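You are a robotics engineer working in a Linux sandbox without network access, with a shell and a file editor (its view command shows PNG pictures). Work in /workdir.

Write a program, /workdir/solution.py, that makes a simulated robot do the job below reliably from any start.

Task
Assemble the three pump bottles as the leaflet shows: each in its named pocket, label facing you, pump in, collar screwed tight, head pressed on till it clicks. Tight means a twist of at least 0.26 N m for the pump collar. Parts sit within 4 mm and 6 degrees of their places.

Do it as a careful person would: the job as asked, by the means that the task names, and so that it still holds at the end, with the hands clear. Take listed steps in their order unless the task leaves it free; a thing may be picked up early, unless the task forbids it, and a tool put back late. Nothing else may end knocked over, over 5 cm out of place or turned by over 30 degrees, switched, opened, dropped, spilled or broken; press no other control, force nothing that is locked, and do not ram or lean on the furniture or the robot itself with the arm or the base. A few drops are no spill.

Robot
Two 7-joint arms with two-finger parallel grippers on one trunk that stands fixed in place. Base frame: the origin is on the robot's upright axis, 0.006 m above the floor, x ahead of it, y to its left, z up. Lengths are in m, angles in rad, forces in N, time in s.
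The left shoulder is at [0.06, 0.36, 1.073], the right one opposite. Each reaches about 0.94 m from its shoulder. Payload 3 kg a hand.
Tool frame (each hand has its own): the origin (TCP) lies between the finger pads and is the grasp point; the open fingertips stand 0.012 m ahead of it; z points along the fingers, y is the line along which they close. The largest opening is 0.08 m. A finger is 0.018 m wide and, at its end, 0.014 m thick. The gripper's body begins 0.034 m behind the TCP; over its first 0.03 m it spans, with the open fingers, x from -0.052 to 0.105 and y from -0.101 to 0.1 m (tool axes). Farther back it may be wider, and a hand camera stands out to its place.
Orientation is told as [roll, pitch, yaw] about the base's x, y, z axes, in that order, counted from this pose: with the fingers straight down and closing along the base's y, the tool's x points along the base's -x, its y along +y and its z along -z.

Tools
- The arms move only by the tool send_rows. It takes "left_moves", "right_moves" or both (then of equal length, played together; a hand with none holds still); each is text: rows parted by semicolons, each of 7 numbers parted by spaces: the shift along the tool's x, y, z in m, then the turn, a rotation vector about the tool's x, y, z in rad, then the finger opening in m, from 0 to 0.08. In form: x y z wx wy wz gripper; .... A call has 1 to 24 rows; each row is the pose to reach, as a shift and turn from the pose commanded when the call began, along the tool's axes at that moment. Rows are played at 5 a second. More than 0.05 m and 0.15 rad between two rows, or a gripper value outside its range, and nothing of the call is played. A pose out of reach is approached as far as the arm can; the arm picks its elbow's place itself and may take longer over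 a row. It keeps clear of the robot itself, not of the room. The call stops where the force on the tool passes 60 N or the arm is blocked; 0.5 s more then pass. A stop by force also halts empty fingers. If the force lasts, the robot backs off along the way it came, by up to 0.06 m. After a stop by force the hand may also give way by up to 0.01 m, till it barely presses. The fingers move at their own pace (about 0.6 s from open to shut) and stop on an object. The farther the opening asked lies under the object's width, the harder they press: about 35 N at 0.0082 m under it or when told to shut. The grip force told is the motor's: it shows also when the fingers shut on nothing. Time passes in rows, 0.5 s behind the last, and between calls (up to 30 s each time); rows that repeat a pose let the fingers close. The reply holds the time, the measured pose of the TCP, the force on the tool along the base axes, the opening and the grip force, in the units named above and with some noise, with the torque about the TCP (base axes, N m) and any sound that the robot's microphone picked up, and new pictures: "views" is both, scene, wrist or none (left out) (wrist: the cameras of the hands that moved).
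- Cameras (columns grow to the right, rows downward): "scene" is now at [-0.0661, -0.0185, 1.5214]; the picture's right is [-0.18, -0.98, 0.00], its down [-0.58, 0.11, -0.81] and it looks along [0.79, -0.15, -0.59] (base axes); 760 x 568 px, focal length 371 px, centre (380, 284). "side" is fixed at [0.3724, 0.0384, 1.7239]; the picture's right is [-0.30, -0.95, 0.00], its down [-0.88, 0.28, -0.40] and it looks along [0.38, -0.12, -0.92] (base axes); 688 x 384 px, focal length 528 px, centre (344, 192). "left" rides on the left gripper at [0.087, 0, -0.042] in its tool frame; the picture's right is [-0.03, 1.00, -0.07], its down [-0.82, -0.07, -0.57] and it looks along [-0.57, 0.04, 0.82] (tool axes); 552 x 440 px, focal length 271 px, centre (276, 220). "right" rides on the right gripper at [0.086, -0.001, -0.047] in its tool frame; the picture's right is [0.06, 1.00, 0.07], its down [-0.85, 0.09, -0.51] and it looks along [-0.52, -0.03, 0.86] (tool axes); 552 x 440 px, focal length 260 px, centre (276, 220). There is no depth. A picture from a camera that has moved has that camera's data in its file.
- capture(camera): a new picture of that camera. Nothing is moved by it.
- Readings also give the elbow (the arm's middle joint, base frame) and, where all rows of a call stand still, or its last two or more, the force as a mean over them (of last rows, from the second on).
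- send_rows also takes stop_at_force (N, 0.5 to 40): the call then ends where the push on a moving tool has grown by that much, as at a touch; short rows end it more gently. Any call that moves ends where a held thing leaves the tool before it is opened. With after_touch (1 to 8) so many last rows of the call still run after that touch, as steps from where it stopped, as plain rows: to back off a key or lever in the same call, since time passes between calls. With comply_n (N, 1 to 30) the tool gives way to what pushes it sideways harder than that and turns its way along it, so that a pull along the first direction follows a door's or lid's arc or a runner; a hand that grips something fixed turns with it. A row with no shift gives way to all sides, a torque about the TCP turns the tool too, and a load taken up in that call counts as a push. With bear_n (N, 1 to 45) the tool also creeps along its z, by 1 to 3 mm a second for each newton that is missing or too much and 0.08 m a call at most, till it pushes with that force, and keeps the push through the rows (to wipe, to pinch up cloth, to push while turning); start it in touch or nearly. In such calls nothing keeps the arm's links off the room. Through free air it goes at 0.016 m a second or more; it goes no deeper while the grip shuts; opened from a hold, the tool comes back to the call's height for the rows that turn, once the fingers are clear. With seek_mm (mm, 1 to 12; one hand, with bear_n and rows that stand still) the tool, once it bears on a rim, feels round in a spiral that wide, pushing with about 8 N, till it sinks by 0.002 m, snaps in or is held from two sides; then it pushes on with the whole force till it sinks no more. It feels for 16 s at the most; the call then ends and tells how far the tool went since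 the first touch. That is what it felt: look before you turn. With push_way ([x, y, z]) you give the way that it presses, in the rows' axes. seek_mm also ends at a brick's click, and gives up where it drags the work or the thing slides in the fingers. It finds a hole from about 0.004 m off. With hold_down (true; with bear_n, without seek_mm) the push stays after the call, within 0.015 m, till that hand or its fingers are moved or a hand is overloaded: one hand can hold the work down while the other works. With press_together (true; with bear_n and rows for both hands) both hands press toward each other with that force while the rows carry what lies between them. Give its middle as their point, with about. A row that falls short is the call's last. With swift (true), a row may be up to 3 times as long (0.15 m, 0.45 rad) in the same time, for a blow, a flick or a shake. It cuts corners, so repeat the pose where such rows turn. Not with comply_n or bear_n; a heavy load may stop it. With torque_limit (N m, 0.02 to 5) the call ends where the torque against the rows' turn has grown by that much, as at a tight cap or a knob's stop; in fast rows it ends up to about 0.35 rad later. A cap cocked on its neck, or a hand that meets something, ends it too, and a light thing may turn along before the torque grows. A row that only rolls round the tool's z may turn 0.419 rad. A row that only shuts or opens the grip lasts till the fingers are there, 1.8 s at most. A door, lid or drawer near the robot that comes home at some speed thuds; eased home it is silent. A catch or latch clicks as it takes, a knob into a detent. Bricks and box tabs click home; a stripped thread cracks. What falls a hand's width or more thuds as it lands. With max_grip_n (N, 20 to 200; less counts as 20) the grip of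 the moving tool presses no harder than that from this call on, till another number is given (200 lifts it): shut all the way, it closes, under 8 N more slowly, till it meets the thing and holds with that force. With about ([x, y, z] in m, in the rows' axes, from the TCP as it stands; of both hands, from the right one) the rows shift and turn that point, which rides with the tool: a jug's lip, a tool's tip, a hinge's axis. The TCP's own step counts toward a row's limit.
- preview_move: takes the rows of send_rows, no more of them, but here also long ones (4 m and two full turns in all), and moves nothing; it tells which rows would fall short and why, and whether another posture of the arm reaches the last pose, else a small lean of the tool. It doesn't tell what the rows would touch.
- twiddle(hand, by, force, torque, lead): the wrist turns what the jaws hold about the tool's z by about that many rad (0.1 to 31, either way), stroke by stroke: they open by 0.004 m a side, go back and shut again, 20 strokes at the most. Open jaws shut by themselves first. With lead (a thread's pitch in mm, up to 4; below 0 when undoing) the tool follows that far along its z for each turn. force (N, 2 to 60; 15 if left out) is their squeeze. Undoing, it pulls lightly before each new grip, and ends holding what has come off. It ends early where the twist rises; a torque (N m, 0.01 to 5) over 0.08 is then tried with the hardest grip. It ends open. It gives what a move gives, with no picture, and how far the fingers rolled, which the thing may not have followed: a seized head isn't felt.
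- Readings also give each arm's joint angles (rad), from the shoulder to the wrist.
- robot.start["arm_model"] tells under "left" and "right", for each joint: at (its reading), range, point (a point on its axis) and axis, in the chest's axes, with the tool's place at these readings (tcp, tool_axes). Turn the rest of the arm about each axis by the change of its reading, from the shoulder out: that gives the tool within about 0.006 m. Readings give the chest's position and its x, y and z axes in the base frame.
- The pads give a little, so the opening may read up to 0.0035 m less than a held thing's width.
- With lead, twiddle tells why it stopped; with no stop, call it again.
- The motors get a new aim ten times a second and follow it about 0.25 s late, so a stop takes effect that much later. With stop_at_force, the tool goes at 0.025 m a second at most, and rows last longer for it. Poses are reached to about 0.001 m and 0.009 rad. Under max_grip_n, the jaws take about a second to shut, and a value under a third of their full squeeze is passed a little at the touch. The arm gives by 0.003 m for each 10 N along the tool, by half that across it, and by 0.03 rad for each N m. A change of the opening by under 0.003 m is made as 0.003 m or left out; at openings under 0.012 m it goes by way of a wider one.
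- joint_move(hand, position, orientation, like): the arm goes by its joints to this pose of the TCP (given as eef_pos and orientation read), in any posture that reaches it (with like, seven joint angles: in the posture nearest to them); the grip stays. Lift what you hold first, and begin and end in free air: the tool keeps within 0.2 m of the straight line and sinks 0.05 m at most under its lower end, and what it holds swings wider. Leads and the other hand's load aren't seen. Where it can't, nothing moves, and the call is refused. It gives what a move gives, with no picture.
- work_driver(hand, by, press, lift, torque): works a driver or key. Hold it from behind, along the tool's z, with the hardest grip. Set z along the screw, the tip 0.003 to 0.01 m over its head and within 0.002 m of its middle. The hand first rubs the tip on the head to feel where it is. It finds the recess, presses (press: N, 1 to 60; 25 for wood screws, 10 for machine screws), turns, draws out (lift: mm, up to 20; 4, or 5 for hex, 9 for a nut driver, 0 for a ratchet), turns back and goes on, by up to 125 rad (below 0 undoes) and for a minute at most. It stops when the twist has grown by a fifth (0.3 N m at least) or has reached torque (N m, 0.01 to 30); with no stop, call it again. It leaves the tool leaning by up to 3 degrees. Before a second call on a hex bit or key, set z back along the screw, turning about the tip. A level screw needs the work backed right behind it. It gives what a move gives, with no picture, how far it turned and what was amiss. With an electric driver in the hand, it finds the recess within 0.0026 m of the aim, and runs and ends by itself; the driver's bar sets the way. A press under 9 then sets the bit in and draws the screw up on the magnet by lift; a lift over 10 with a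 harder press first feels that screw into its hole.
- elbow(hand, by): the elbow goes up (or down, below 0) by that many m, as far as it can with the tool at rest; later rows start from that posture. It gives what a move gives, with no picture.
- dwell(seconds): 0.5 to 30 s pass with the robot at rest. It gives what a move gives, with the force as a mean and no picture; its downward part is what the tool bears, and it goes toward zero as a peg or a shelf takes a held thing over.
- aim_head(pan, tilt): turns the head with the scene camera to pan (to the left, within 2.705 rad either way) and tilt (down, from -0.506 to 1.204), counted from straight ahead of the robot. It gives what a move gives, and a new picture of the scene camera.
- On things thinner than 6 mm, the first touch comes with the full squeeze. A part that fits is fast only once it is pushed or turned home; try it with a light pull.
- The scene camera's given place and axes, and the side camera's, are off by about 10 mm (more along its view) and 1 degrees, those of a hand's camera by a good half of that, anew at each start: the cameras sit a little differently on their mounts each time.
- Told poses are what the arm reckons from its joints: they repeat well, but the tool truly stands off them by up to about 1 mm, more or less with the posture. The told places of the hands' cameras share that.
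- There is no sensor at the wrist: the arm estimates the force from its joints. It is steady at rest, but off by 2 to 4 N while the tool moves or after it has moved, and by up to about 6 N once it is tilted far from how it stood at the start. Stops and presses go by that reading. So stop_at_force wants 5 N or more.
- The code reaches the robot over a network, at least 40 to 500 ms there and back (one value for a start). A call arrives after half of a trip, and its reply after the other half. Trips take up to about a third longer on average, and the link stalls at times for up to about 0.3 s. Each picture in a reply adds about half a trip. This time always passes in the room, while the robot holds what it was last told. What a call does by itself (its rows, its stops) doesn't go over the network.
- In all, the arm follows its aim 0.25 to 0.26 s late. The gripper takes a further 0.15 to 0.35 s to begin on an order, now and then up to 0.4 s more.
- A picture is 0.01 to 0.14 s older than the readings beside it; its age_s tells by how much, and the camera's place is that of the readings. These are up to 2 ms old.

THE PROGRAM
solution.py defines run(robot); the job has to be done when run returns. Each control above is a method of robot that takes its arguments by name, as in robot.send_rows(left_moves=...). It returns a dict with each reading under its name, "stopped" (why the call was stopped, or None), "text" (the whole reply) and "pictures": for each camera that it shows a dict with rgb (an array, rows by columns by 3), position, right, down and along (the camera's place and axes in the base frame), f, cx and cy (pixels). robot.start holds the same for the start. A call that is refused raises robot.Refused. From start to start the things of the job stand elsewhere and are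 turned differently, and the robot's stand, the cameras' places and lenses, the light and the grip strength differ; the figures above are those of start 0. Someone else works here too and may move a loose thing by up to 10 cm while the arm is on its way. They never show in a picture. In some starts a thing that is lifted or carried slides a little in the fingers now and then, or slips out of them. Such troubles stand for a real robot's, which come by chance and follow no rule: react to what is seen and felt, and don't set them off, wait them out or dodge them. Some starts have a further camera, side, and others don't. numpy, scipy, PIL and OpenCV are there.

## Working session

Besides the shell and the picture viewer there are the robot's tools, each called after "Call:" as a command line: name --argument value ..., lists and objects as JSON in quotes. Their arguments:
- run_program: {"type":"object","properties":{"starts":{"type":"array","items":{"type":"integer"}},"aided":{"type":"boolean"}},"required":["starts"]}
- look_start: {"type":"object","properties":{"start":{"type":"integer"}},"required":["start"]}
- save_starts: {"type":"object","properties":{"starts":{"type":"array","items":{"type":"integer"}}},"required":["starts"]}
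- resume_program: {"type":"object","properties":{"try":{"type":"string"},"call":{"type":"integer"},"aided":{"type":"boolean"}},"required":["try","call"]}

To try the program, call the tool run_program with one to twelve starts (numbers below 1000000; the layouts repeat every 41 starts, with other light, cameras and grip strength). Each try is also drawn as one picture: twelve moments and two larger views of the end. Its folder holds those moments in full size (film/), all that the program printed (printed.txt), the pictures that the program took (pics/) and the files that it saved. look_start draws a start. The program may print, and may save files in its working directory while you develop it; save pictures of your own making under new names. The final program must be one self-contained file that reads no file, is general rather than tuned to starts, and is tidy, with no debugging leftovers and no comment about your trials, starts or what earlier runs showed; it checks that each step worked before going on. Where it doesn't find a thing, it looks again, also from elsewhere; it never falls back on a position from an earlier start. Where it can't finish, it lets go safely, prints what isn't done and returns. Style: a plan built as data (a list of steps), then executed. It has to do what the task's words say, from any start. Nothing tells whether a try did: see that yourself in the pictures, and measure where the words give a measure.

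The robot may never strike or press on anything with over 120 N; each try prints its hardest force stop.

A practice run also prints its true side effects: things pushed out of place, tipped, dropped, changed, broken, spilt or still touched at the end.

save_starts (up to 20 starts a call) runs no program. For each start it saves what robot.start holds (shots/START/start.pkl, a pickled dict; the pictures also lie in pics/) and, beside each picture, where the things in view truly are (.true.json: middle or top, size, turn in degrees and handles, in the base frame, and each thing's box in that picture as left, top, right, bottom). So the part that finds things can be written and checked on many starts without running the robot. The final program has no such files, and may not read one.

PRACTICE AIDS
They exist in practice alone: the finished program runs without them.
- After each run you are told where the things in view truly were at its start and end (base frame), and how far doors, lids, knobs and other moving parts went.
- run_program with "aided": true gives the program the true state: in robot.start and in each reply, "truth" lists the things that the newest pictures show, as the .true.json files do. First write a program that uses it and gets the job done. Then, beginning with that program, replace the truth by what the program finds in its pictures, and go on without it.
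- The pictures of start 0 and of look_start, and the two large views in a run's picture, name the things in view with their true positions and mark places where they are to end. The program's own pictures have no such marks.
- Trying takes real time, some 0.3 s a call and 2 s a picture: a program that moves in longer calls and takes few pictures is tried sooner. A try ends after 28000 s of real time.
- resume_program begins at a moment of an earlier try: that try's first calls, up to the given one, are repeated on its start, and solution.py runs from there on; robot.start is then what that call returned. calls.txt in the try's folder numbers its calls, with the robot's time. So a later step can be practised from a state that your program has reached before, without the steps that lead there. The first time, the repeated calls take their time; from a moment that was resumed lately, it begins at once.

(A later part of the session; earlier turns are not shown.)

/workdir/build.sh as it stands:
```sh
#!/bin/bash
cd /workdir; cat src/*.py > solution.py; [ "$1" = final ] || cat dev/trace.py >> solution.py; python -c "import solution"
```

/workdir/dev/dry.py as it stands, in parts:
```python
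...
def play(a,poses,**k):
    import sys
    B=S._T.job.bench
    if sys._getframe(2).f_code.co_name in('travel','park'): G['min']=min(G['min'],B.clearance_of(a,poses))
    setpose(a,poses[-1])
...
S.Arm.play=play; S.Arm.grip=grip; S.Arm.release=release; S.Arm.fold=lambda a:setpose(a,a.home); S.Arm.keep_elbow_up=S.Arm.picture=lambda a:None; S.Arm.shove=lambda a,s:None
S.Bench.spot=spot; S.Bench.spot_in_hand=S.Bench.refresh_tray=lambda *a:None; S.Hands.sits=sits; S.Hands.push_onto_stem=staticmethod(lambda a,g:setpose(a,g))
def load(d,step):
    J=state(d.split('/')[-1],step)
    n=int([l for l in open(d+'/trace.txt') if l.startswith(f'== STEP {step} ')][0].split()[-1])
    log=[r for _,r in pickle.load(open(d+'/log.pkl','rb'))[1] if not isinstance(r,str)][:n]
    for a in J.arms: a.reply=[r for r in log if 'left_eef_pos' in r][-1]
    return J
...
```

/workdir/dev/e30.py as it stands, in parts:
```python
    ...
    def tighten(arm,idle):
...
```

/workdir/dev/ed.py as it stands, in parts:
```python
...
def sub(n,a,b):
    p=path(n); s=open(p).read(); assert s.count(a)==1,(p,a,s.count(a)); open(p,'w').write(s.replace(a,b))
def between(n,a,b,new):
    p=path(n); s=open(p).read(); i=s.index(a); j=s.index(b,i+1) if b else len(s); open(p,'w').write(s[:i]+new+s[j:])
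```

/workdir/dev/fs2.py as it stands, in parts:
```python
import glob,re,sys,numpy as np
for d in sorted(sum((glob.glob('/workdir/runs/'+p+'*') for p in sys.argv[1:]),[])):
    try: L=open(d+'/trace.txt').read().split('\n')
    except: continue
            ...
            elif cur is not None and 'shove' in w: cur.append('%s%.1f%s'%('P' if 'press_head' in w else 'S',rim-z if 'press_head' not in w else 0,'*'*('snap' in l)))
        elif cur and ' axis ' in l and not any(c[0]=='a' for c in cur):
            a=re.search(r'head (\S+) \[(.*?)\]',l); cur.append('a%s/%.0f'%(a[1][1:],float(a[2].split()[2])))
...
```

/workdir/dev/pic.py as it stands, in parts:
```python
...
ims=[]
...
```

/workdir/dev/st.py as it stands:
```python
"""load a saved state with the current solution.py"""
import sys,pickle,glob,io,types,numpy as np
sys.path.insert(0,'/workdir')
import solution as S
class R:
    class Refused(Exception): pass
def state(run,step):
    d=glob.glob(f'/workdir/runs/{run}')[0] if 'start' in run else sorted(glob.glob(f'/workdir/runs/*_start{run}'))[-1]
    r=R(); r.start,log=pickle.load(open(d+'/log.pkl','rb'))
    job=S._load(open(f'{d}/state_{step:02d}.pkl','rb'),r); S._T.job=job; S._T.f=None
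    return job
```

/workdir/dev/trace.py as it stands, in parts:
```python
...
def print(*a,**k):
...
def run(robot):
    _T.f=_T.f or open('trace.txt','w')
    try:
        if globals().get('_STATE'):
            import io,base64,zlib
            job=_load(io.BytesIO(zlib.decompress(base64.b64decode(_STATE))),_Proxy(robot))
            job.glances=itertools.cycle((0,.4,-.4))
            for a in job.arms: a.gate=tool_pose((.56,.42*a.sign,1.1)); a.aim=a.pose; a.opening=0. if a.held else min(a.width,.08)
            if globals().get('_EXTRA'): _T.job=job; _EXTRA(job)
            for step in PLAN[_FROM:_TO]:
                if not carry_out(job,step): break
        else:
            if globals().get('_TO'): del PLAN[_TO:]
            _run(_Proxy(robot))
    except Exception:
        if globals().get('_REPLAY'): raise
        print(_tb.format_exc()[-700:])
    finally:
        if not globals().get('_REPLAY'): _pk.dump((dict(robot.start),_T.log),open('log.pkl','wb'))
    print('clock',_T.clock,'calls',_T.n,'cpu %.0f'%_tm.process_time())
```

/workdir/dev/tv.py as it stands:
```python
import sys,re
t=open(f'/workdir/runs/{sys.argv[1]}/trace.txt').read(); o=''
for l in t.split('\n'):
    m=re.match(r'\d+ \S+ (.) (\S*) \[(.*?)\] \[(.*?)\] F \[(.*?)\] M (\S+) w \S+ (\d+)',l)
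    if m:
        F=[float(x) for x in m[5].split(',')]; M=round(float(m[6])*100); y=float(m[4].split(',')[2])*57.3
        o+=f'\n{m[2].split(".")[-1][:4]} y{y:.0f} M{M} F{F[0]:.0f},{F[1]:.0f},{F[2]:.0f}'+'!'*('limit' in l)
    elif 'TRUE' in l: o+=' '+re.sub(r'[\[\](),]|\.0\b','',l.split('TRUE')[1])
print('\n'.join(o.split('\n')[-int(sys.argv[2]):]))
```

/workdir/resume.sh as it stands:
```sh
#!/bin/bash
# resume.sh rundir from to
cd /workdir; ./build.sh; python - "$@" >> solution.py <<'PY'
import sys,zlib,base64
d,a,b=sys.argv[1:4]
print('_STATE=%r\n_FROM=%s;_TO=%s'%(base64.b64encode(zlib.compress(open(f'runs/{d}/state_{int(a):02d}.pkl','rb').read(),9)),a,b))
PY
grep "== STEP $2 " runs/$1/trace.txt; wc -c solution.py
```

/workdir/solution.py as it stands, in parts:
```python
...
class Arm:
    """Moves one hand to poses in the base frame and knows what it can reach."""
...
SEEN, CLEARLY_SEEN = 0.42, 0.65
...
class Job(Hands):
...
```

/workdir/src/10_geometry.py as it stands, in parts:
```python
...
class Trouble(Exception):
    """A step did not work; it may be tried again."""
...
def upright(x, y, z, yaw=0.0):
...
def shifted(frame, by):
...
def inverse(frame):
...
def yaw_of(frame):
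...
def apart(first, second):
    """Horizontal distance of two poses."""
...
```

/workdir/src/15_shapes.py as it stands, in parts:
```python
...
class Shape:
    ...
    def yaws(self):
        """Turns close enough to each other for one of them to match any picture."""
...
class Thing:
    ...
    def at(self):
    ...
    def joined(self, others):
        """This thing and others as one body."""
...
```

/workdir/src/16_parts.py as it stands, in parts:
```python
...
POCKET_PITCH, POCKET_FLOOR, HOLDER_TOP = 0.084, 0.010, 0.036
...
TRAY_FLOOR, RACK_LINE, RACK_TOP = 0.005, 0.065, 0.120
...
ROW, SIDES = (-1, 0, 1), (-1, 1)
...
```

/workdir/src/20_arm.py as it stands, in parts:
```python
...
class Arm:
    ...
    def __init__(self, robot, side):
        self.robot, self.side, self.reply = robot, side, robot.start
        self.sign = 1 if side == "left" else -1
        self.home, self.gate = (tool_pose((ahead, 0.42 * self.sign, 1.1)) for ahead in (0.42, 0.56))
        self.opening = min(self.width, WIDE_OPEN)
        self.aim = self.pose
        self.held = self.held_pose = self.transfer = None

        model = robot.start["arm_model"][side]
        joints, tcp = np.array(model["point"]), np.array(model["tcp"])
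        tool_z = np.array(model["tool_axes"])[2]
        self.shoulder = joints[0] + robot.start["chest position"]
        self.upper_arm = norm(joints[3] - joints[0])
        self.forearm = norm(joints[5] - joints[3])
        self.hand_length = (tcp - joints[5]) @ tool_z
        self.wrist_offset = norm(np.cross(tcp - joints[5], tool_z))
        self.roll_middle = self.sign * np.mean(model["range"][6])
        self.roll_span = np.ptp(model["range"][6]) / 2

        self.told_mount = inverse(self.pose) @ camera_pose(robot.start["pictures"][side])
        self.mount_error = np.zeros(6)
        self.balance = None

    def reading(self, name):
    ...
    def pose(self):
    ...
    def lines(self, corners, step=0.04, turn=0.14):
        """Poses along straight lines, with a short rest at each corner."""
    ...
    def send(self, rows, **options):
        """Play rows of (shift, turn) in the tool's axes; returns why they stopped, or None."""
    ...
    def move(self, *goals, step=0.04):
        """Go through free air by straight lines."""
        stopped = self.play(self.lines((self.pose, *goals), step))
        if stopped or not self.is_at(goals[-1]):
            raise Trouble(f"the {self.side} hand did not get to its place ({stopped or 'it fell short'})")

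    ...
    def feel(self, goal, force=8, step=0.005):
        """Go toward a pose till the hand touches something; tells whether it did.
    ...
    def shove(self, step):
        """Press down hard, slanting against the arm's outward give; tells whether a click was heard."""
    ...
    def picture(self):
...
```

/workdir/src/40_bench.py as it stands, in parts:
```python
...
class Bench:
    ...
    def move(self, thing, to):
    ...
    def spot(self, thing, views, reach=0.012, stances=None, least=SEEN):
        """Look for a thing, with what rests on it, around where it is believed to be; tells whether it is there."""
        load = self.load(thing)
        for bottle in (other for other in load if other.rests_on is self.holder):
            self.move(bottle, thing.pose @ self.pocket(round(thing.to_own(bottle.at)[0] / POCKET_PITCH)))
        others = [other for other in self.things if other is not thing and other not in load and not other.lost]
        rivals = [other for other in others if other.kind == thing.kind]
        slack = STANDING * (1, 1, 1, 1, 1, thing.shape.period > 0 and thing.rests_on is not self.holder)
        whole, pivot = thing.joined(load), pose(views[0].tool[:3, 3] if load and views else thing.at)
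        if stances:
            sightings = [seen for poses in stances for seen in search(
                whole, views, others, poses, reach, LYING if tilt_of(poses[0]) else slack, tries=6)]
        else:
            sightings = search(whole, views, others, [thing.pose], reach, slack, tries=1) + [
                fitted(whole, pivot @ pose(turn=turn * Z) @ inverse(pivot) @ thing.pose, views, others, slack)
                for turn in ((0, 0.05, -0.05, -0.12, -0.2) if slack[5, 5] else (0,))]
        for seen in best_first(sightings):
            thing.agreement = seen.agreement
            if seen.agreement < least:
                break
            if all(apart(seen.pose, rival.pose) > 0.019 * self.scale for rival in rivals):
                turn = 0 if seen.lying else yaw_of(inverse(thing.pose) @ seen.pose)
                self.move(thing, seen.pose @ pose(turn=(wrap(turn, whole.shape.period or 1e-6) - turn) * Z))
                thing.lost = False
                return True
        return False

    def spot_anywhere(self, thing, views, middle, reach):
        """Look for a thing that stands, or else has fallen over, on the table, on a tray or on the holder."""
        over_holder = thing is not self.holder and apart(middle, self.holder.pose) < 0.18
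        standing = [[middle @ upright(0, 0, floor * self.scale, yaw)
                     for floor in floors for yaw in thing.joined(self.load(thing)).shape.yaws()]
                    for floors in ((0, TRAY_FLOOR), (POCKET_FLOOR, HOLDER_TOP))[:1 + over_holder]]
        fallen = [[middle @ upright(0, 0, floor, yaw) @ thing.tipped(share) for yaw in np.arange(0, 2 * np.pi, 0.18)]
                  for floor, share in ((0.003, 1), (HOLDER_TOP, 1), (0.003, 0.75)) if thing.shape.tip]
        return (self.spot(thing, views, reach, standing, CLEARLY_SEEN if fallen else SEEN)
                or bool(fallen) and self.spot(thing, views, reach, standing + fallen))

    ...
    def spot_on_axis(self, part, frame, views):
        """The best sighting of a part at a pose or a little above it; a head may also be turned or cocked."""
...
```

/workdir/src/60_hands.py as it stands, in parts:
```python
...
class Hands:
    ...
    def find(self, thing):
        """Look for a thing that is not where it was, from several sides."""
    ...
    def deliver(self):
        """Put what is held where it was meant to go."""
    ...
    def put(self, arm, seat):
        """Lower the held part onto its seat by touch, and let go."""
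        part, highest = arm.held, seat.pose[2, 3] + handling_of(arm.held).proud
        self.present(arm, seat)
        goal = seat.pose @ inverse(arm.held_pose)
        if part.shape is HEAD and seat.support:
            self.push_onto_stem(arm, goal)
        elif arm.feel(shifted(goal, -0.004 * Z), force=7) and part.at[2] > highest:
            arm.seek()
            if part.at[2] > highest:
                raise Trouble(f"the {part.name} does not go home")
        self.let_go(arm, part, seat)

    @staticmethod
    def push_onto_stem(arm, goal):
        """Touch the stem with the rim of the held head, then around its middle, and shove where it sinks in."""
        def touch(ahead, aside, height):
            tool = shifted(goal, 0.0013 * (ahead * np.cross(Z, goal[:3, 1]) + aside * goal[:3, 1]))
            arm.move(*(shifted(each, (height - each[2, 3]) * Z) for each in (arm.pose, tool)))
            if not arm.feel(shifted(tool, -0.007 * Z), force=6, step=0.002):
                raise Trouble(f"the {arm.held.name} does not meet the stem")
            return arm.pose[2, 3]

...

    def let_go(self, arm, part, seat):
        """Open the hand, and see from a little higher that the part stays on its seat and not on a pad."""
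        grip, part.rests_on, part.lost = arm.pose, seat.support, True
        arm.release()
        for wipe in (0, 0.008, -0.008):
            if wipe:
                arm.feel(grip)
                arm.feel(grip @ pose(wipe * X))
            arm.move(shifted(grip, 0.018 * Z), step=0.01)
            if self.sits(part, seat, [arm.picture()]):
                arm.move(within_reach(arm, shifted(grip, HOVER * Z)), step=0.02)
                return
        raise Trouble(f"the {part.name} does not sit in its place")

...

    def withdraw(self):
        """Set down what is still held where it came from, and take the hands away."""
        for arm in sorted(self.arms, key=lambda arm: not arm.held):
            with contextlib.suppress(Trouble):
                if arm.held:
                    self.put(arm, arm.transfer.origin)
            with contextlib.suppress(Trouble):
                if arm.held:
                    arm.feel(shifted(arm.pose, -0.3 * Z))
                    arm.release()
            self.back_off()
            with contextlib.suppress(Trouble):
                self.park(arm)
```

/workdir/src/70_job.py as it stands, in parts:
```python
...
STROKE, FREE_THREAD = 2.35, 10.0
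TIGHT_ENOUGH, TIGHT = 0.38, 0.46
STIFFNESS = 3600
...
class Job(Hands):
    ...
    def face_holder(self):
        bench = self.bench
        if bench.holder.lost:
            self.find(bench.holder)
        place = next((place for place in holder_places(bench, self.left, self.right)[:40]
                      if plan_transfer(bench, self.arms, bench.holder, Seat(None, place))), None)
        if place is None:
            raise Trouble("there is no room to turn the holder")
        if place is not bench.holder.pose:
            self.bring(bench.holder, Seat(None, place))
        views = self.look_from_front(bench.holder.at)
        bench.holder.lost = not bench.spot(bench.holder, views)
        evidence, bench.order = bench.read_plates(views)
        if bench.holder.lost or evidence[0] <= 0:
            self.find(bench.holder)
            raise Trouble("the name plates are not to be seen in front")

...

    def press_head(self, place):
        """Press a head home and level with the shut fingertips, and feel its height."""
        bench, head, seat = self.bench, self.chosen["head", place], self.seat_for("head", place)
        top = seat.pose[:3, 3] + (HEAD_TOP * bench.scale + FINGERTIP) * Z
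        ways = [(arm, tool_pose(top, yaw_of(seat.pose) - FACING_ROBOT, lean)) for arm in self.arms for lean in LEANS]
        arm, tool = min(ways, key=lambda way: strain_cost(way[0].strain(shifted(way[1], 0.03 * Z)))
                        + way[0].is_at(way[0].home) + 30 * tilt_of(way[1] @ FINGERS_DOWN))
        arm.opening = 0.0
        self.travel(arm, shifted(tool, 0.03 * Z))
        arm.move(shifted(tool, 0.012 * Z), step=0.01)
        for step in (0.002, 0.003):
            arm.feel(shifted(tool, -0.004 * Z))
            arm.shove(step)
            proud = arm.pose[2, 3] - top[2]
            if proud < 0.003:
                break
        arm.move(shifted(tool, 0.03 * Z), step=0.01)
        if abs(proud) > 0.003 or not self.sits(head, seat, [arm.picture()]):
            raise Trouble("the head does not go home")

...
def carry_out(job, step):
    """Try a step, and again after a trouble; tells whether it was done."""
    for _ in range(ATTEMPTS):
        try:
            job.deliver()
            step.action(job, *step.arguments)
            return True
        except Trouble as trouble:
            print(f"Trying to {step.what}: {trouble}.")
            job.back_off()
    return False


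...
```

Call:
resume_program --try "042_start262" --call 174 --aided true

```text
start 262: the program ran to its end; ended at 514 s after 137 calls; force stops 0; side effects: pump caddy hangs over the edge; picture: runs/044_start262/film.png
truly, at the start (base frame, m): stone bottle holder middle [0.804, 0.108, 0.757], turned -138.0 degrees; brown shampoo bottle middle [0.801, 0.445, 0.802], turned -150.0 degrees; pump with dip tube middle [0.816, -0.152, 0.823], turned 116.0 degrees; green conditioner bottle middle [0.681, 0.462, 0.802], turned 175.0 degrees; pump with dip tube middle [0.796, -0.224, 0.823], turned 42.0 degrees; blue body wash bottle middle [0.738, 0.346, 0.802], turned 50.0 degrees; pump with dip tube middle [0.777, -0.296, 0.823], turned -23.0 degrees; pump collar middle [0.739, -0.124, 0.752], turned -67.0 degrees; pump head middle [0.658, -0.128, 0.755], turned -14.0 degrees; pump collar middle [0.717, -0.224, 0.752], turned -153.0 degrees; pump head middle [0.68, -0.187, 0.755], turned -9.0 degrees; pump collar middle [0.712, -0.279, 0.752], turned -143.0 degrees; pump head middle [0.653, -0.284, 0.755], turned 79.0 degrees; bottle tray middle [0.763, 0.411, 0.747], turned -78.0 degrees; pump tray middle [0.734, -0.207, 0.799], turned -105.0 degrees
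truly, at the end (base frame, m): stone bottle holder middle [0.601, 0.115, 0.757], turned -114.0 degrees; brown shampoo bottle middle [0.636, 0.192, 0.807], turned -115.0 degrees; pump with dip tube middle [0.566, 0.038, 0.829], turned 130.0 degrees; green conditioner bottle middle [0.601, 0.116, 0.807], turned -115.0 degrees; pump with dip tube middle [0.635, 0.192, 0.829], turned 79.0 degrees; blue body wash bottle middle [0.566, 0.039, 0.807], turned -114.0 degrees; pump with dip tube middle [0.601, 0.115, 0.829], turned -9.0 degrees; pump collar middle [0.636, 0.192, 0.861], turned -102.0 degrees; pump head middle [0.658, -0.131, 0.755], turned -14.0 degrees; pump collar middle [0.717, -0.227, 0.752], turned -153.0 degrees; pump head middle [0.68, -0.19, 0.755], turned -9.0 degrees; pump collar middle [0.711, -0.281, 0.752], turned -143.0 degrees; pump head middle [0.653, -0.286, 0.755], turned 78.0 degrees; bottle tray middle [0.763, 0.411, 0.747], turned -78.0 degrees
clock 514.4 calls 123 cpu 2
```

```bash
cd /workdir && python dev/tv.py $(ls runs | tail -1) 48
```

```text
tigh y-111 M5 F-5,1,29
tigh y-117 M2 F0,2,26
tigh y-123 M6 F-3,1,26
tigh y-128 M27 F-2,1,26
tigh y-129 M18 F-3,0,35
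tigh y-131 M16 F-4,3,39
tigh y-137 M11 F-2,1,30
tigh y-142 M23 F-1,2,27
tigh y-147 M42 F-1,2,30
tigh y-148 M47 F-2,0,34
tigh y-150 M58 F-2,1,39
tigh y-152 M57 F-3,2,40
tigh y-152 M20 F2,2,3
rele y-152 M11 F2,1,-0
roll y-83 M0 F0,0,-0
grip y-83 M1 F1,1,1
tigh y-83 M1 F1,1,1
tigh y-83 M1 F1,1,1
tigh y-83 M2 F0,1,1  -93 -94 17
tigh y-83 M-7 F-2,4,16
tigh y-83 M-3 F-2,2,22
tigh y-83 M0 F-3,2,24
tigh y-83 M3 F-4,2,27
tigh y-85 M13 F-1,3,25  -94 -96 16
tigh y-88 M22 F-0,4,26  -96 -98 16
tigh y-91 M29 F0,1,28  -99 -100 15
tigh y-94 M50 F-1,2,27  -102 -103 15
tigh y-94 M46 F-4,3,34
tigh y-94 M41 F-4,3,38
tigh y-94 M41 F-5,3,38
tigh y-97 M57 F-0,2,38  -103 -105 15
tigh y-100 M39 F-1,2,38  -103 -105 15
tigh y-103 M38 F-1,2,39  -103 -105 15
tigh y-105 M45 F0,0,40  -106 -107 14
tigh y-105 M41 F-2,2,44
tigh y-106 M38 F-4,2,48
tigh y-106 M37 F-5,3,51
tigh y-108 M42 F-2,1,48  -108 -109 14
tigh y-111 M50 F1,0,49  -110 -112 14
tigh y-114 M46 F-1,1,48  -113 -114 13
tigh y-117 M53 F-0,2,49  -115 -117 13
tigh y-115 M0 F1,3,48
tigh y-115 M28 F3,1,3
rele y-115 M18 F1,2,2
tigh y-115 M19 F1,2,3  -114 -115 13
rele y-115 M15 F1,3,3
move y-115 M-1 F2,1,-0
move y-115 M-8 F-1,1,-1
```

```bash
cd /workdir && cat dev/ed.py
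echo "holder spots after let_go:"; grep -h -A1 "let_go.picture" runs/03[4-9]*/trace.txt runs/042*/trace.txt | grep "spot holder" | awk '{print $3, int($4*10)/10}' | sort | uniq -c | tr '\n' ';'; echo; grep -l -E "spot holder False" runs/03[4-9]*/trace.txt runs/042*/trace.txt | cut -d/ -f2 | tr '\n' ' '; echo; echo inhand; grep -h "inhand .* head" runs/03[4-9]*/trace.txt runs/042*/trace.txt | awk '{print int($4*20)/20}' | sort -n | uniq -c | tr '\n' ';'; python dev/fs2.py 02 03 | tr '|' '\n' | grep -E "S[0-9.-]+( |$)" | cut -c1-150
```

```text
import glob
def path(n): return glob.glob(f'/workdir/src/*{n}*.py')[0]
def sub(n,a,b):
    p=path(n); s=open(p).read(); assert s.count(a)==1,(p,a,s.count(a)); open(p,'w').write(s.replace(a,b))
def between(n,a,b,new):
    p=path(n); s=open(p).read(); i=s.index(a); j=s.index(b,i+1) if b else len(s); open(p,'w').write(s[:i]+new+s[j:])
holder spots after let_go:
      1 False 0.2;      5 False 0.3;      2 False 0.4;      1 True 0.4;     14 True 0.5;    139 True 0.6;    300 True 0.7;     55 True 0.8;
034_start237 034_start238 039_start248 042_start258 042_start260 042_start262 
inhand
      1 0.15;      2 0.2;      5 0.25;      3 0.3;      2 0.35;      9 0.4;     15 0.45;     21 0.5;     36 0.55;      6 0.6;      3 0.65; L.1 .4 S7.0 a.26/0 P* 
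032_232 g65 L.0 .5 S1.3 a.07/6 .5 1.4 S9.0* P 
 L.0 8.6* S8.6 a.63/1 P 
 L.3 .3 S6.3 a.29/7 P P*
039_215 g36 L.0 .4 .4 .5 .4 .3 .4 -.1 .2 .2 .3 .2 .0 .1 .2 -.2 .1 -.2 .4 -.1 -.1 -.1 .3 S4.6 a.13/8 2.0 2.1 2.1 1.9 2.1 2.0 2.4 2.0 1.7 1.8 2.1 1.6 2.
```

```bash
cd /workdir && for r in 034_start237 034_start238 039_start248 042_start260; do grep -B1 -A2 "spot holder False" runs/$r/trace.txt | head -4 | cut -c1-110; done; python dev/pic.py 260:$(grep -B1 "spot holder False" runs/042_start260/trace.txt | head -1 | cut -d' ' -f1) 248:$(grep -B1 "spot holder False" runs/039_start248/trace.txt | head -1 | cut -d' ' -f1); grep -h -E "inhand .* head 0.[123]" runs/03[4-9]*/trace.txt runs/042*/trace.txt -H | cut -c6-60
```

```text
417 PIC right find.look.picture
   spot holder False 0.38 moved [0. 0. 0.] 0.0 no truth 52.0s
!! Trying to put the middle head on: the holder is not to be found.
418 861.0 r present.travel.move [0.6131, 0.0963, 0.9172] [-0.002, -0.002, -0.265] F [1.2, 0.4, 0.0] M 0.18 w 0
548 PIC right find.look.picture
   spot holder False 0.20 moved [0. 0. 0.] 0.0 no truth 57.3s
!! Trying to put the right head on: the holder is not to be found.
549 1021.7 r present.travel.move [0.6117, 0.0268, 0.9448] [0.003, -0.211, 0.466] F [-0.1, 2.6, 12.3] M 0.07 w 
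47 PIC right put.let_go.picture
   spot holder False 0.29 moved [0. 0. 0.] 0.0 no truth 0.1s
48 113.5 r put.let_go.feel [0.6738, -0.0396, 0.7664] [0.002, -0.398, 1.569] F [0.8, 0.4, 1.4] M 0.16 w 0.0442 
49 114.6 r put.let_go.feel [0.6739, -0.0465, 0.765] [0.0, -0.385, 1.567] F [0.5, 3.7, 3.7] M 0.08 w 0.0442 0
34 PIC left take.approach.picture
   spot holder False 0.15 moved [0. 0. 0.] 0.0 no truth 0.1s
35 94.6 l look.travel.move [0.7268, 0.0906, 1.0308] [0.0, 0.061, 0.602] F [-0.8, -0.1, -0.4] M -0.02 w 0.0799 
36 PIC left find.look.picture
034_start236/trace.txt:   inhand first head 0.36 [ 0. -
034_start237/trace.txt:   inhand second head 0.29 [0. 0
034_start237/trace.txt:   inhand second head 0.33 [0. 0
034_start237/trace.txt:   inhand second head 0.29 [0. 0
034_start237/trace.txt:   inhand second head 0.34 [0. 0
034_start237/trace.txt:   inhand second head 0.31 [0. 0
038_start243/trace.txt:   inhand second head 0.27 [0. 0
039_start215/trace.txt:   inhand third head 0.37 [-0. -
039_start248/trace.txt:   inhand second head 0.27 [0. 0
042_start253/trace.txt:   inhand third head 0.20 [ 0.  
042_start255/trace.txt:   inhand second head 0.23 [0. 0
042_start255/trace.txt:   inhand second head 0.17 [0. 0
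042_start256/trace.txt:   inhand second head 0.29 [0. 0
```

```bash
cd /workdir/dev && python - <<'E'
from ed import *
between('60','    @staticmethod\n    def push_onto_stem','    def let_go','''    def push_onto_stem(self, arm, goal, bottle):
        """Touch the stem with the rim of the held head, then around its middle, and shove where it sinks in."""
        def touch(ahead, aside, height):
            tool = shifted(goal, 0.0013 * (ahead * np.cross(Z, goal[:3, 1]) + aside * goal[:3, 1]))
            arm.move(*(shifted(each, (height - each[2, 3]) * Z) for each in (arm.pose, tool)))
            if not arm.feel(shifted(tool, -0.007 * Z), force=6, step=0.002):
                raise Trouble(f"the {arm.held.name} does not meet the stem")
            return arm.pose[2, 3]

        grid = sorted(itertools.product(range(-3, 4), ROW), key=lambda spot: np.hypot(spot[0] - 0.1, 1.6 * spot[1]))
        rim, depths = touch(0, 3.5, goal[2, 3] + 0.015), []
        for spot in (*grid, None):
            aim = spot or grid[np.argmax(np.exp(-cdist(grid, grid) ** 2) @ (depths - np.median(depths)))]
            depths.append(rim - touch(*aim, rim + 0.003))
            if spot and depths[-1] < (0.0009 if len(depths) < 6 else 0.00065):
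                continue
            if arm.shove(0.002) or (arm.pose[2, 3] > rim - 0.003 and arm.shove(0.003)):
                return
            if self.pulls_along(arm, bottle, rim + 0.005 - arm.pose[2, 3]):
                return
            rim, before = touch(0, 3.5, rim + 0.005), rim
            if before - rim > 0.0015:
                break
        arm.transfer.seat = arm.transfer.origin
        raise Trouble(f"the {arm.held.name} does not go onto the stem and is taken anew")

    def pulls_along(self, arm, bottle, lift):
        """Try a held head with a light pull: if the bottle comes along, set it down again."""
        low = arm.pose
        arm.move(shifted(low, lift * Z), step=0.004)
        seen = self.bench.spot_on_axis(bottle, shifted(bottle.pose, 0.004 * Z), [arm.picture()])
        fast = seen.at[2] > bottle.at[2] + 0.003
        if fast:
            arm.feel(low)
        return fast

''')
sub('60','self.push_onto_stem(arm, goal)','self.push_onto_stem(arm, goal, seat.support)')
between('70','    @staticmethod\n    def tighten','    def press_head','''    def tighten(self, arm, idle):
        """Turn in small steps, bearing down so that the holder stays; tells whether the twist reached its measure.

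        A holder that is seen to turn along is borne down on harder, and turned back in the end.
        """
        holder = self.bench.holder
        turned, twists, stops, drags, placed = 0, [0] * 6, 0, 0, holder.pose
        bearing_down = [(press / STIFFNESS * Z, 0 * Z) for press in (15, 25, 35)]
        arm.send(bearing_down)
        while turned < STROKE and drags < 2 and np.mean(twists[-3:]) < TIGHT and np.mean(twists[-6:]) < TIGHT_ENOUGH:
            seated = drags or np.mean(twists[-4:]) > 0.15 or np.mean(twists[-2:]) > 0.15 or twists[-1] > 0.22
            press = min(50 if drags else 40, arm.reading("finger_force")) if seated else 27
            missing = press - arm.reading("ft_force")[2]
            step = 0.1 if not seated else 0.035 if missing < 7 else 0.01
            if arm.send([(np.clip(missing / STIFFNESS, -0.004, 0.004) * Z, step * Z)]):
                stops += 1
                if stops > 2 or arm.send(bearing_down):
                    raise Trouble("the hand was stopped on the collar")
            turned += step
            twists.append(arm.twist - idle)
            if len(twists) % 3 == 0:
                drags += self.holder_turn(arm, holder.pose) < -0.045
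        arm.send([(0 * Z, -0.015 * Z)] * 5, bear_n=1)
        dragged = -self.holder_turn(arm, placed)
        if dragged > 0.05:
            arm.send([(0 * Z, -turn * Z) for turn in np.linspace(0, dragged + 0.03, 10)])
        return turned < STROKE and np.mean(twists[-3:]) > LEAST_TWIST

    def holder_turn(self, arm, since):
        """How far a new picture shows the holder turned from an earlier pose."""
        self.bench.spot(self.bench.holder, [arm.picture()])
        return yaw_of(inverse(since) @ self.bench.holder.pose)

''')
sub('70','TIGHT_ENOUGH, TIGHT = 0.38, 0.46','LEAST_TWIST, TIGHT_ENOUGH, TIGHT = 0.26, 0.40, 0.48')
sub('40','(0, 0.05, -0.05, -0.12, -0.2) if','(0, 0.05, -0.05, 0.12, -0.12, 0.2, -0.2, 0.28, -0.28) if')
E
cd ..; sed -n '/^def search/,/^def /p' src/30_vision.py; sed -n '/def joined/,/^$/p' src/15_shapes.py;  grep -n "lost" src/*.py | cut -c1-150
```

```text
def search(thing, views, things, stances, reach, slack, tries=3):
    """Sightings of a thing within a horizontal reach of some poses, the best first."""
    count = int(np.ceil(reach / thing.shape.grain))
    steps = thing.shape.grain * np.arange(-count, count + 1)
    shifts = steps[:, None, None] * X + steps[:, None] * Y
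    strips = np.array_split(np.arange(len(steps)), int(np.ceil(reach / 0.08)))
    scores = np.zeros((len(stances), len(steps), len(steps)))
    for (index, stance), view, rows, columns in itertools.product(enumerate(stances), views, strips, strips):
        tile = np.ix_(rows, columns)
        middle = shifts[tile].mean(axis=(0, 1))
        edges = replace(thing, pose=shifted(stance, middle)).outline(view.eye)
        edges = edges[edges["paint"] > 0]
        edges = edges[np.linspace(0, len(edges) - 1, 40).astype(int)]
        scores[index][tile] += view.contrasts(edges, shifts[tile] - middle).mean(axis=-1)
    best = scores.max(axis=0)
    peaks = np.argwhere((best == ndimage.maximum_filter(best, 5)) & (best > 0.25 * best.max()))
    sightings = []
    for peak in sorted(peaks, key=lambda peak: -best[tuple(peak)])[:tries]:
        around = norm(shifts - shifts[tuple(peak)]) < 2 * thing.shape.grain
        nearby = scores[:, around]
        guesses = [shifted(stances[index], shifts[around][nearby[index].argmax()])
                   for index in np.argsort(-nearby.max(axis=1))[:6]]
        sightings.append(best_first(fitted(thing, guess, views, things, slack) for guess in guesses)[0])
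    return best_first(sightings)
    def joined(self, others):
        """This thing and others as one body."""
        prisms = [prism.moved(pose(self.to_own(other.at), turn_of(inverse(self.pose) @ other.pose)))
                  for other in others for prism in other.shape.prisms]
        return replace(self, shape=Shape(*self.shape.prisms, *prisms)) if others else self

src/15_shapes.py:91:    lost: bool = False
src/20_arm.py:124:                self.held, held.lost = None, True
src/40_bench.py:183:        others = [other for other in self.things if other is not thing and other not in load and not other.lost]
src/40_bench.py:201:                thing.lost = False
src/60_hands.py:71:        thing.lost, thing.blank_sides = True, 0.0
src/60_hands.py:83:            if part.lost:
src/60_hands.py:95:            part.lost = not bench.spot(part, [view], least=least)
src/60_hands.py:97:            if not part.lost and apart(part.pose, planned) < 0.005 and gaps.min() >= 0:
src/60_hands.py:187:        grip, part.rests_on, part.lost = arm.pose, seat.support, True
src/60_hands.py:205:            part.lost = seen.agreement < SEEN or norm(seen.at - part.at) > handling_of(part).proud
src/60_hands.py:206:            part.pose = part.pose if part.lost else upright(*part.at, yaw_of(seen.pose))
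src/60_hands.py:208:            part.lost = not bench.spot(part, views)
src/60_hands.py:209:        return not part.lost
src/70_job.py:61:        if bench.holder.lost:
src/70_job.py:70:        bench.holder.lost = not bench.spot(bench.holder, views)
src/70_job.py:72:        if bench.holder.lost or evidence[0] <= 0:
src/70_job.py:81:        if seat.support and part.lost and apart(part.pose, seat.pose) < 0.02:
src/70_job.py:97:            part.lost = was_lying
src/70_job.py:120:        if part is None or not (part.lost or part.rests_on is seat.support):
src/70_job.py:148:        collar.lost = not bench.spot(collar, [arm.picture()])
```

```bash
cd /workdir/dev && python - <<'E'
from ed import *
sub('60','(0.0009 if len(depths) < 6 else 0.00065)','0.0009')
sub('60','''            bench.spot(bench.holder, views)
            seen = bench.spot_on_axis(part''','''            bench.holder.lost = not bench.spot(bench.holder, views)
            seen = bench.spot_on_axis(part''')
sub('20','''        """Go through free air by straight lines."""
        stopped = self.play(self.lines((self.pose, *goals), step))
''','''        """Go through free air by straight lines; once the hand has been stopped, slowly and by touch."""
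        stopped = self.play(self.lines((self.pose, *goals), step), **({"stop_at_force": 15} if self.wary else {}))
        self.wary |= bool(stopped)
''')
sub('20','''        self.held = self.held_pose = self.transfer = None
''','''        self.held = self.held_pose = self.transfer = None
        self.wary = False
''')
sub('60','''    def withdraw(self):''','''    def catch_up(self):
        """Find the holder if it may have moved, and put down what is still held."""
        holder = self.bench.holder
        if holder and (holder.lost or self.bench.load(holder) and any(arm.wary for arm in self.arms)):
            self.find(holder)
        self.deliver()

    def withdraw(self):''')
sub('70','''            job.deliver()
            step.action(job, *step.arguments)
''','''            job.catch_up()
            step.action(job, *step.arguments)
            job.left.wary = job.right.wary = False
''')
sub('70','''        if bench.holder.lost:
            self.find(bench.holder)
        place = next(''','''        place = next(''')
sub('40','''        over_holder = thing is not self.holder and apart(middle, self.holder.pose) < 0.18
        standing = [[middle @ upright(0, 0, floor * self.scale, yaw)
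                     for floor in floors for yaw in thing.joined(self.load(thing)).shape.yaws()]
                    for floors in ((0, TRAY_FLOOR), (POCKET_FLOOR, HOLDER_TOP))[:1 + over_holder]]
''','''        levels = ((0, TRAY_FLOOR), (POCKET_FLOOR, HOLDER_TOP))[:1 + (apart(middle, self.holder.pose) < 0.18)]
        standing = [[middle @ upright(0, 0, floor * self.scale, yaw)
                     for floor in floors for yaw in thing.joined(self.load(thing)).shape.yaws()]
                    for floors in ([(0,)] if thing is self.holder else levels)]
''')
E
cd ..; sed -i 's/for a in job.arms: a.gate=/for a in job.arms: a.wary=False; a.gate=/' dev/trace.py; sed -i 's/S.Hands.push_onto_stem=staticmethod(lambda a,g:setpose(a,g))/S.Hands.push_onto_stem=staticmethod(lambda a,g,b:setpose(a,g)); S.Arm.wary=False/' dev/dry.py
cat >> dev/tt.py <<'E'
    print('  holder',' '.join('%s%s/%s'%('F'*(m[0]=='False'),m[1][1:],m[2]) for m in re.findall(r'spot holder (\w+) (\S+) moved \[.*?\] (\S+)',t)))
E
./resume.sh 042_start262 9 14
```

```text
== STEP 9 screw the left collar tight after call 174
123956 solution.py
```

Call:
resume_program --try "042_start262" --call 174

```text
start 262: the program ran to its end; ended at 741 s after 341 calls; force stops 0; side effects: none; picture: runs/045_start262/film.png
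truly, at the start (base frame, m): stone bottle holder middle [0.804, 0.108, 0.757], turned -138.0 degrees; brown shampoo bottle middle [0.801, 0.445, 0.802], turned -150.0 degrees; pump with dip tube middle [0.816, -0.152, 0.823], turned 116.0 degrees; green conditioner bottle middle [0.681, 0.462, 0.802], turned 175.0 degrees; pump with dip tube middle [0.796, -0.224, 0.823], turned 42.0 degrees; blue body wash bottle middle [0.738, 0.346, 0.802], turned 50.0 degrees; pump with dip tube middle [0.777, -0.296, 0.823], turned -23.0 degrees; pump collar middle [0.739, -0.124, 0.752], turned -67.0 degrees; pump head middle [0.658, -0.128, 0.755], turned -14.0 degrees; pump collar middle [0.717, -0.224, 0.752], turned -153.0 degrees; pump head middle [0.68, -0.187, 0.755], turned -9.0 degrees; pump collar middle [0.712, -0.279, 0.752], turned -143.0 degrees; pump head middle [0.653, -0.284, 0.755], turned 79.0 degrees; bottle tray middle [0.763, 0.411, 0.747], turned -78.0 degrees; pump tray middle [0.734, -0.207, 0.799], turned -105.0 degrees
truly, at the end (base frame, m): stone bottle holder middle [0.632, 0.113, 0.757], turned -95.0 degrees; brown shampoo bottle middle [0.64, 0.197, 0.807], turned -96.0 degrees; pump with dip tube middle [0.624, 0.03, 0.829], turned 144.0 degrees; green conditioner bottle middle [0.632, 0.113, 0.807], turned -97.0 degrees; pump with dip tube middle [0.64, 0.197, 0.829], turned 94.0 degrees; blue body wash bottle middle [0.624, 0.03, 0.807], turned -94.0 degrees; pump with dip tube middle [0.632, 0.113, 0.829], turned 12.0 degrees; pump collar middle [0.64, 0.197, 0.861], turned -80.0 degrees; pump head middle [0.658, -0.131, 0.755], turned -14.0 degrees; pump collar middle [0.632, 0.113, 0.861], turned -148.0 degrees; pump head middle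 [0.68, -0.19, 0.755], turned -9.0 degrees; pump collar middle [0.624, 0.03, 0.861], turned -166.0 degrees; pump head middle [0.653, -0.286, 0.755], turned 78.0 degrees; pump tray middle [0.734, -0.211, 0.799], turned -106.0 degrees
clock 740.9 calls 341 cpu 31
```

```bash
cd /workdir && python dev/tt.py 262:9 262:11 262:13 | rev | cut -c1-330 | rev
```

```text
bash: rev: command not found
bash: rev: command not found
Exception ignored on flushing sys.stdout:
BrokenPipeError: [Errno 32] Broken pipe
```

```bash
cd /workdir && python dev/tt.py 262:9 262:11 262:13 | awk '{print substr($0, length($0)>230?length($0)-230:1)}'
```

```text
262:9
  G-3: R3 G4: R11 G0: R15 G-8: R-3 G12: 12/18 12/20 3/25 15/26 12/28 5/28 -5/24 -2/26 25/26 10/29 12/28 9/28 -4/26 -1/27 8/28 15/26 0/28 8/26 5/27 16/28 5/25 19/30 14/28 3/22 8/29 4/2
  G10: 6/17 13/21 2/23 13/25 4/27 8/27 16/26 10/28 6/27 7/28 3/24 -12/27 -5/28 5/24 18/28 14/29 9/25 7/28 13/27 7/28 30/25 36/33 36/36 35/39 40/42 38/39 57/40 53/40 64/38 9/3
  holder .73/-0.6 .51/-0.4 .52/0.0 .50/-0.2 .49/0.2 .51/0.0 .56/-0.0 .57/-0.1 .59/0.0 .58/0.5 .51/-0.1 .54/0.3 .48/-0.5 .52/0.0 .54/-0.1 .55/0.3 .56/-0.0 .58/-0.5 .59/0.0 .58/-0.2 .68/0.4
262:11
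  G12: R9 G-18: R1 G-9: R13 G2: R7 G9: 10/15 -3/21 -3/22 -11/24 -8/24 7/27 -9/27 -6/26 3/27 6/26 1/26 20/27 6/28 9/26 4/27 11/25 13/27 -3/28 7/28 9/27 14/27 15/26 19/26 3/27 5/27 5/2
  G17: 17/15 19/20 12/23 1/24 7/25 4/28 6/27 4/27 1/28 6/26 5/27 16/25 9/27 16/26 4/25 12/26 0/26 1/26 11/28 6/25 26/26 33/26 35/32 42/36 77/36 68/38 19/2
  holder .74/0.1 .50/-0.7 .46/-0.3 .53/-0.8 .50/0.3 .60/1.3 .52/-0.3 .45/-0.3 .49/0.1 .50/0.1 .49/-0.0 .45/-0.1 .54/-0.9 .47/0.3 .57/1.1 .49/-0.2 .45/-0.8 .43/-0.5 F.38/0.0 .53/-1.7
262:13
  G3: R10 G13: R-5 G-3: R3 G-2: R-4 G7: 7/17 8/20 -2/24 6/26 2/25 1/28 7/27 -4/26 8/26 6/27 10/28 13/27 9/26 13/27 1/28 1/26 8/26 8/27 12/26 1/26 16/27 17/27 -3/26 7/28 11/26 4/4
  G-2: 3/16 -3/20 -8/24 14/26 3/26 2/27 0/26 -1/27 5/29 1/27 -14/26 9/26 4/26 1/28 3/26 -7/28 7/26 -5/25 5/26 10/25 7/28 36/26 36/33 62/36 61/36 24/2 -2/2
  holder .73/-0.1 .55/0.3 .56/-0.4 .57/-0.5 .55/0.3 .60/0.3 .60/-0.1 .56/0.1 .52/-0.0 .45/0.6 .55/-1.1 .56/0.1 .55/-0.3 .55/0.2 .57/0.1 .61/0.0 .59/-0.7 .57/-2.4 .55/0.0 .65/3.1
```

```bash
cd /workdir/dev && python - <<'E'
from ed import *
sub('70','self.bench.spot(self.bench.holder, [arm.picture()])\n        return yaw_of','self.bench.spot(self.bench.holder, [arm.picture()], least=0.85 * SEEN)\n        return yaw_of')
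E
cd ..; ./resume.sh 042_start263 14 24; cat > dev/e31.py <<'E'
def _EXTRA(job):
    p0=Job.push_onto_stem; offs=[(.0011,0),(-.0012,.0005),(0,.0012)]
    def p(s,arm,goal,b): return p0(s,arm,goal@pose((*(offs.pop(0) if offs else (0,0)),0)),b)
    Job.push_onto_stem=p
    s0=Arm.shove
    Arm.shove=lambda a,step: s0(a,step) and False
E
cat dev/e31.py >> solution.py
```

```text
== STEP 14 put the left head on after call 518
125620 solution.py
```

Call:
resume_program --try "042_start263" --call 518

```text
start 263: the program ran to its end; ended at 984 s after 102 calls; force stops 0; side effects: none; picture: runs/046_start263/film.png
truly, at the start (base frame, m): stone bottle holder middle [0.791, 0.058, 0.751], turned 19.0 degrees; brown shampoo bottle middle [0.69, 0.295, 0.793], turned 68.0 degrees; pump with dip tube middle [0.706, -0.123, 0.813], turned 105.0 degrees; green conditioner bottle middle [0.715, 0.458, 0.793], turned 116.0 degrees; pump with dip tube middle [0.705, -0.194, 0.813], turned -172.0 degrees; blue body wash bottle middle [0.817, 0.368, 0.793], turned -155.0 degrees; pump with dip tube middle [0.704, -0.264, 0.813], turned 18.0 degrees; pump collar middle [0.639, -0.13, 0.747], turned 11.0 degrees; pump head middle [0.576, -0.103, 0.749], turned 90.0 degrees; pump collar middle [0.621, -0.181, 0.747], turned -45.0 degrees; pump head middle [0.569, -0.189, 0.749], turned -150.0 degrees; pump collar middle [0.65, -0.255, 0.747], turned 164.0 degrees; pump head middle [0.57, -0.249, 0.749], turned 122.0 degrees; pump tray middle [0.644, -0.193, 0.79], turned -91.0 degrees
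truly, at the end (base frame, m): stone bottle holder middle [0.642, 0.09, 0.751], turned -92.0 degrees; brown shampoo bottle middle [0.645, 0.168, 0.798], turned -93.0 degrees; pump with dip tube middle [0.642, 0.09, 0.818], turned 107.0 degrees; green conditioner bottle middle [0.642, 0.09, 0.798], turned -92.0 degrees; pump with dip tube middle [0.645, 0.169, 0.818], turned -124.0 degrees; blue body wash bottle middle [0.639, 0.011, 0.798], turned -92.0 degrees; pump with dip tube middle [0.639, 0.011, 0.818], turned 45.0 degrees; pump collar middle [0.642, 0.09, 0.849], turned -82.0 degrees; pump head middle [0.627, 0.011, 0.887], turned -92.0 degrees; pump collar middle [0.645, 0.168, 0.849], turned -171.0 degrees; pump head middle [0.633, 0.169, 0.888], turned -93.0 degrees; pump collar middle [0.639, 0.011, 0.849], turned 49.0 degrees; pump head middle [0.63, 0.09, 0.888], turned -91.0 degrees; bottle tray middle [0.763, 0.363, 0.742], turned -94.0 degrees; pump tray middle [0.644, -0.193, 0.79], turned -91.0 degrees
clock 984.1 calls 102 cpu 44
```

```bash
cd /workdir && python dev/fs2.py $(ls runs | tail -1); grep -E "axis .* bottle" runs/$(ls runs | tail -1)/trace.txt
```

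```text
   axis brown bottle 0.41 [-0.1  0.1  5.8] 0.4 no truth
   axis green bottle 0.41 [0.  0.  2.7] -1.4 no truth
   axis blue bottle 0.54 [-0.  -0.1  0.3] 2.3 no truth
Traceback (most recent call last):
  File "/workdir/dev/fs2.py", line 15, in <module>
    a=re.search(r'head (\S+) \[(.*?)\]',l); cur.append('a%s/%.0f'%(a[1][1:],float(a[2].split()[2])))
                                                                   ~^^^
TypeError: 'NoneType' object is not subscriptable
```

```bash
cd /workdir && sed -i "s/' axis ' in l and/' axis ' in l and 'head' in l and/" dev/fs2.py; python dev/fs2.py 046; grep -E "stem.shove|pulls_along|axis .* bottle" runs/046_start263/trace.txt | cut -c1-140; python dev/pic.py 046_start263:$(grep "PIC.*pulls_along" runs/046_start263/trace.txt | cut -d' ' -f1 | head -2| paste -sd,)
```

```text
046_263 g49 L.0 1.0 S8.2* a.63/0 P | L.0 1.1 S8.5* a.65/0 P | L.0 .8 .0 .1 1.3 S8.5* a.68/0 P
16 826.2 l push_onto_stem.shove.feel [0.6447, 0.1685, 0.8959] [-0.002, -0.002, 0.455] F [-0.4, 2.3, 1.7] M 0.04 w 0.0221 49 heard: snap TOUC
17 827.6 l push_onto_stem.pulls_along.move [0.6433, 0.1686, 0.9082] [0.002, 0.007, 0.455] F [0.1, 1.8, -2.6] M 0.01 w 0.0221 49
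18 PIC left push_onto_stem.pulls_along.picture
   axis brown bottle 0.41 [-0.1  0.1  5.8] 0.4 no truth
19 829.1 l push_onto_stem.pulls_along.feel [0.6444, 0.1691, 0.8957] [0.002, 0.007, 0.455] F [-0.1, 0.9, 1.3] M 0.12 w 0.0221 49
48 889.8 r push_onto_stem.shove.feel [0.6427, 0.0901, 0.8957] [0.002, -0.004, -0.537] F [-0.7, -1.3, 1.2] M -0.02 w 0.0221 48 heard: snap TO
49 891.2 r push_onto_stem.pulls_along.move [0.6416, 0.09, 0.9087] [-0.002, 0.001, -0.537] F [-0.1, 1.5, -1.5] M -0.1 w 0.0221 49
50 PIC right push_onto_stem.pulls_along.picture
   axis green bottle 0.41 [0.  0.  2.7] -1.4 no truth
51 892.7 r push_onto_stem.pulls_along.feel [0.6418, 0.0892, 0.8955] [-0.002, 0.003, -0.537] F [0.7, 0.8, 1.4] M 0.01 w 0.0221 48
85 962.4 l push_onto_stem.shove.feel [0.638, 0.0113, 0.902] [-0.003, 0.0, -0.043] F [-0.5, -0.4, 0.2] M 0.12 w 0.0221 49 heard: snap TOUCH
86 963.9 l push_onto_stem.pulls_along.move [0.637, 0.0115, 0.9148] [0.005, 0.007, -0.044] F [0.4, 0.2, -3.0] M 0.07 w 0.0221 49
87 PIC left push_onto_stem.pulls_along.picture
   axis blue bottle 0.54 [-0.  -0.1  0.3] 2.3 no truth
88 965.4 l push_onto_stem.pulls_along.feel [0.6369, 0.0117, 0.9016] [0.005, 0.007, -0.044] F [0.7, 1.6, 1.6] M 0.1 w 0.0221 49
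```

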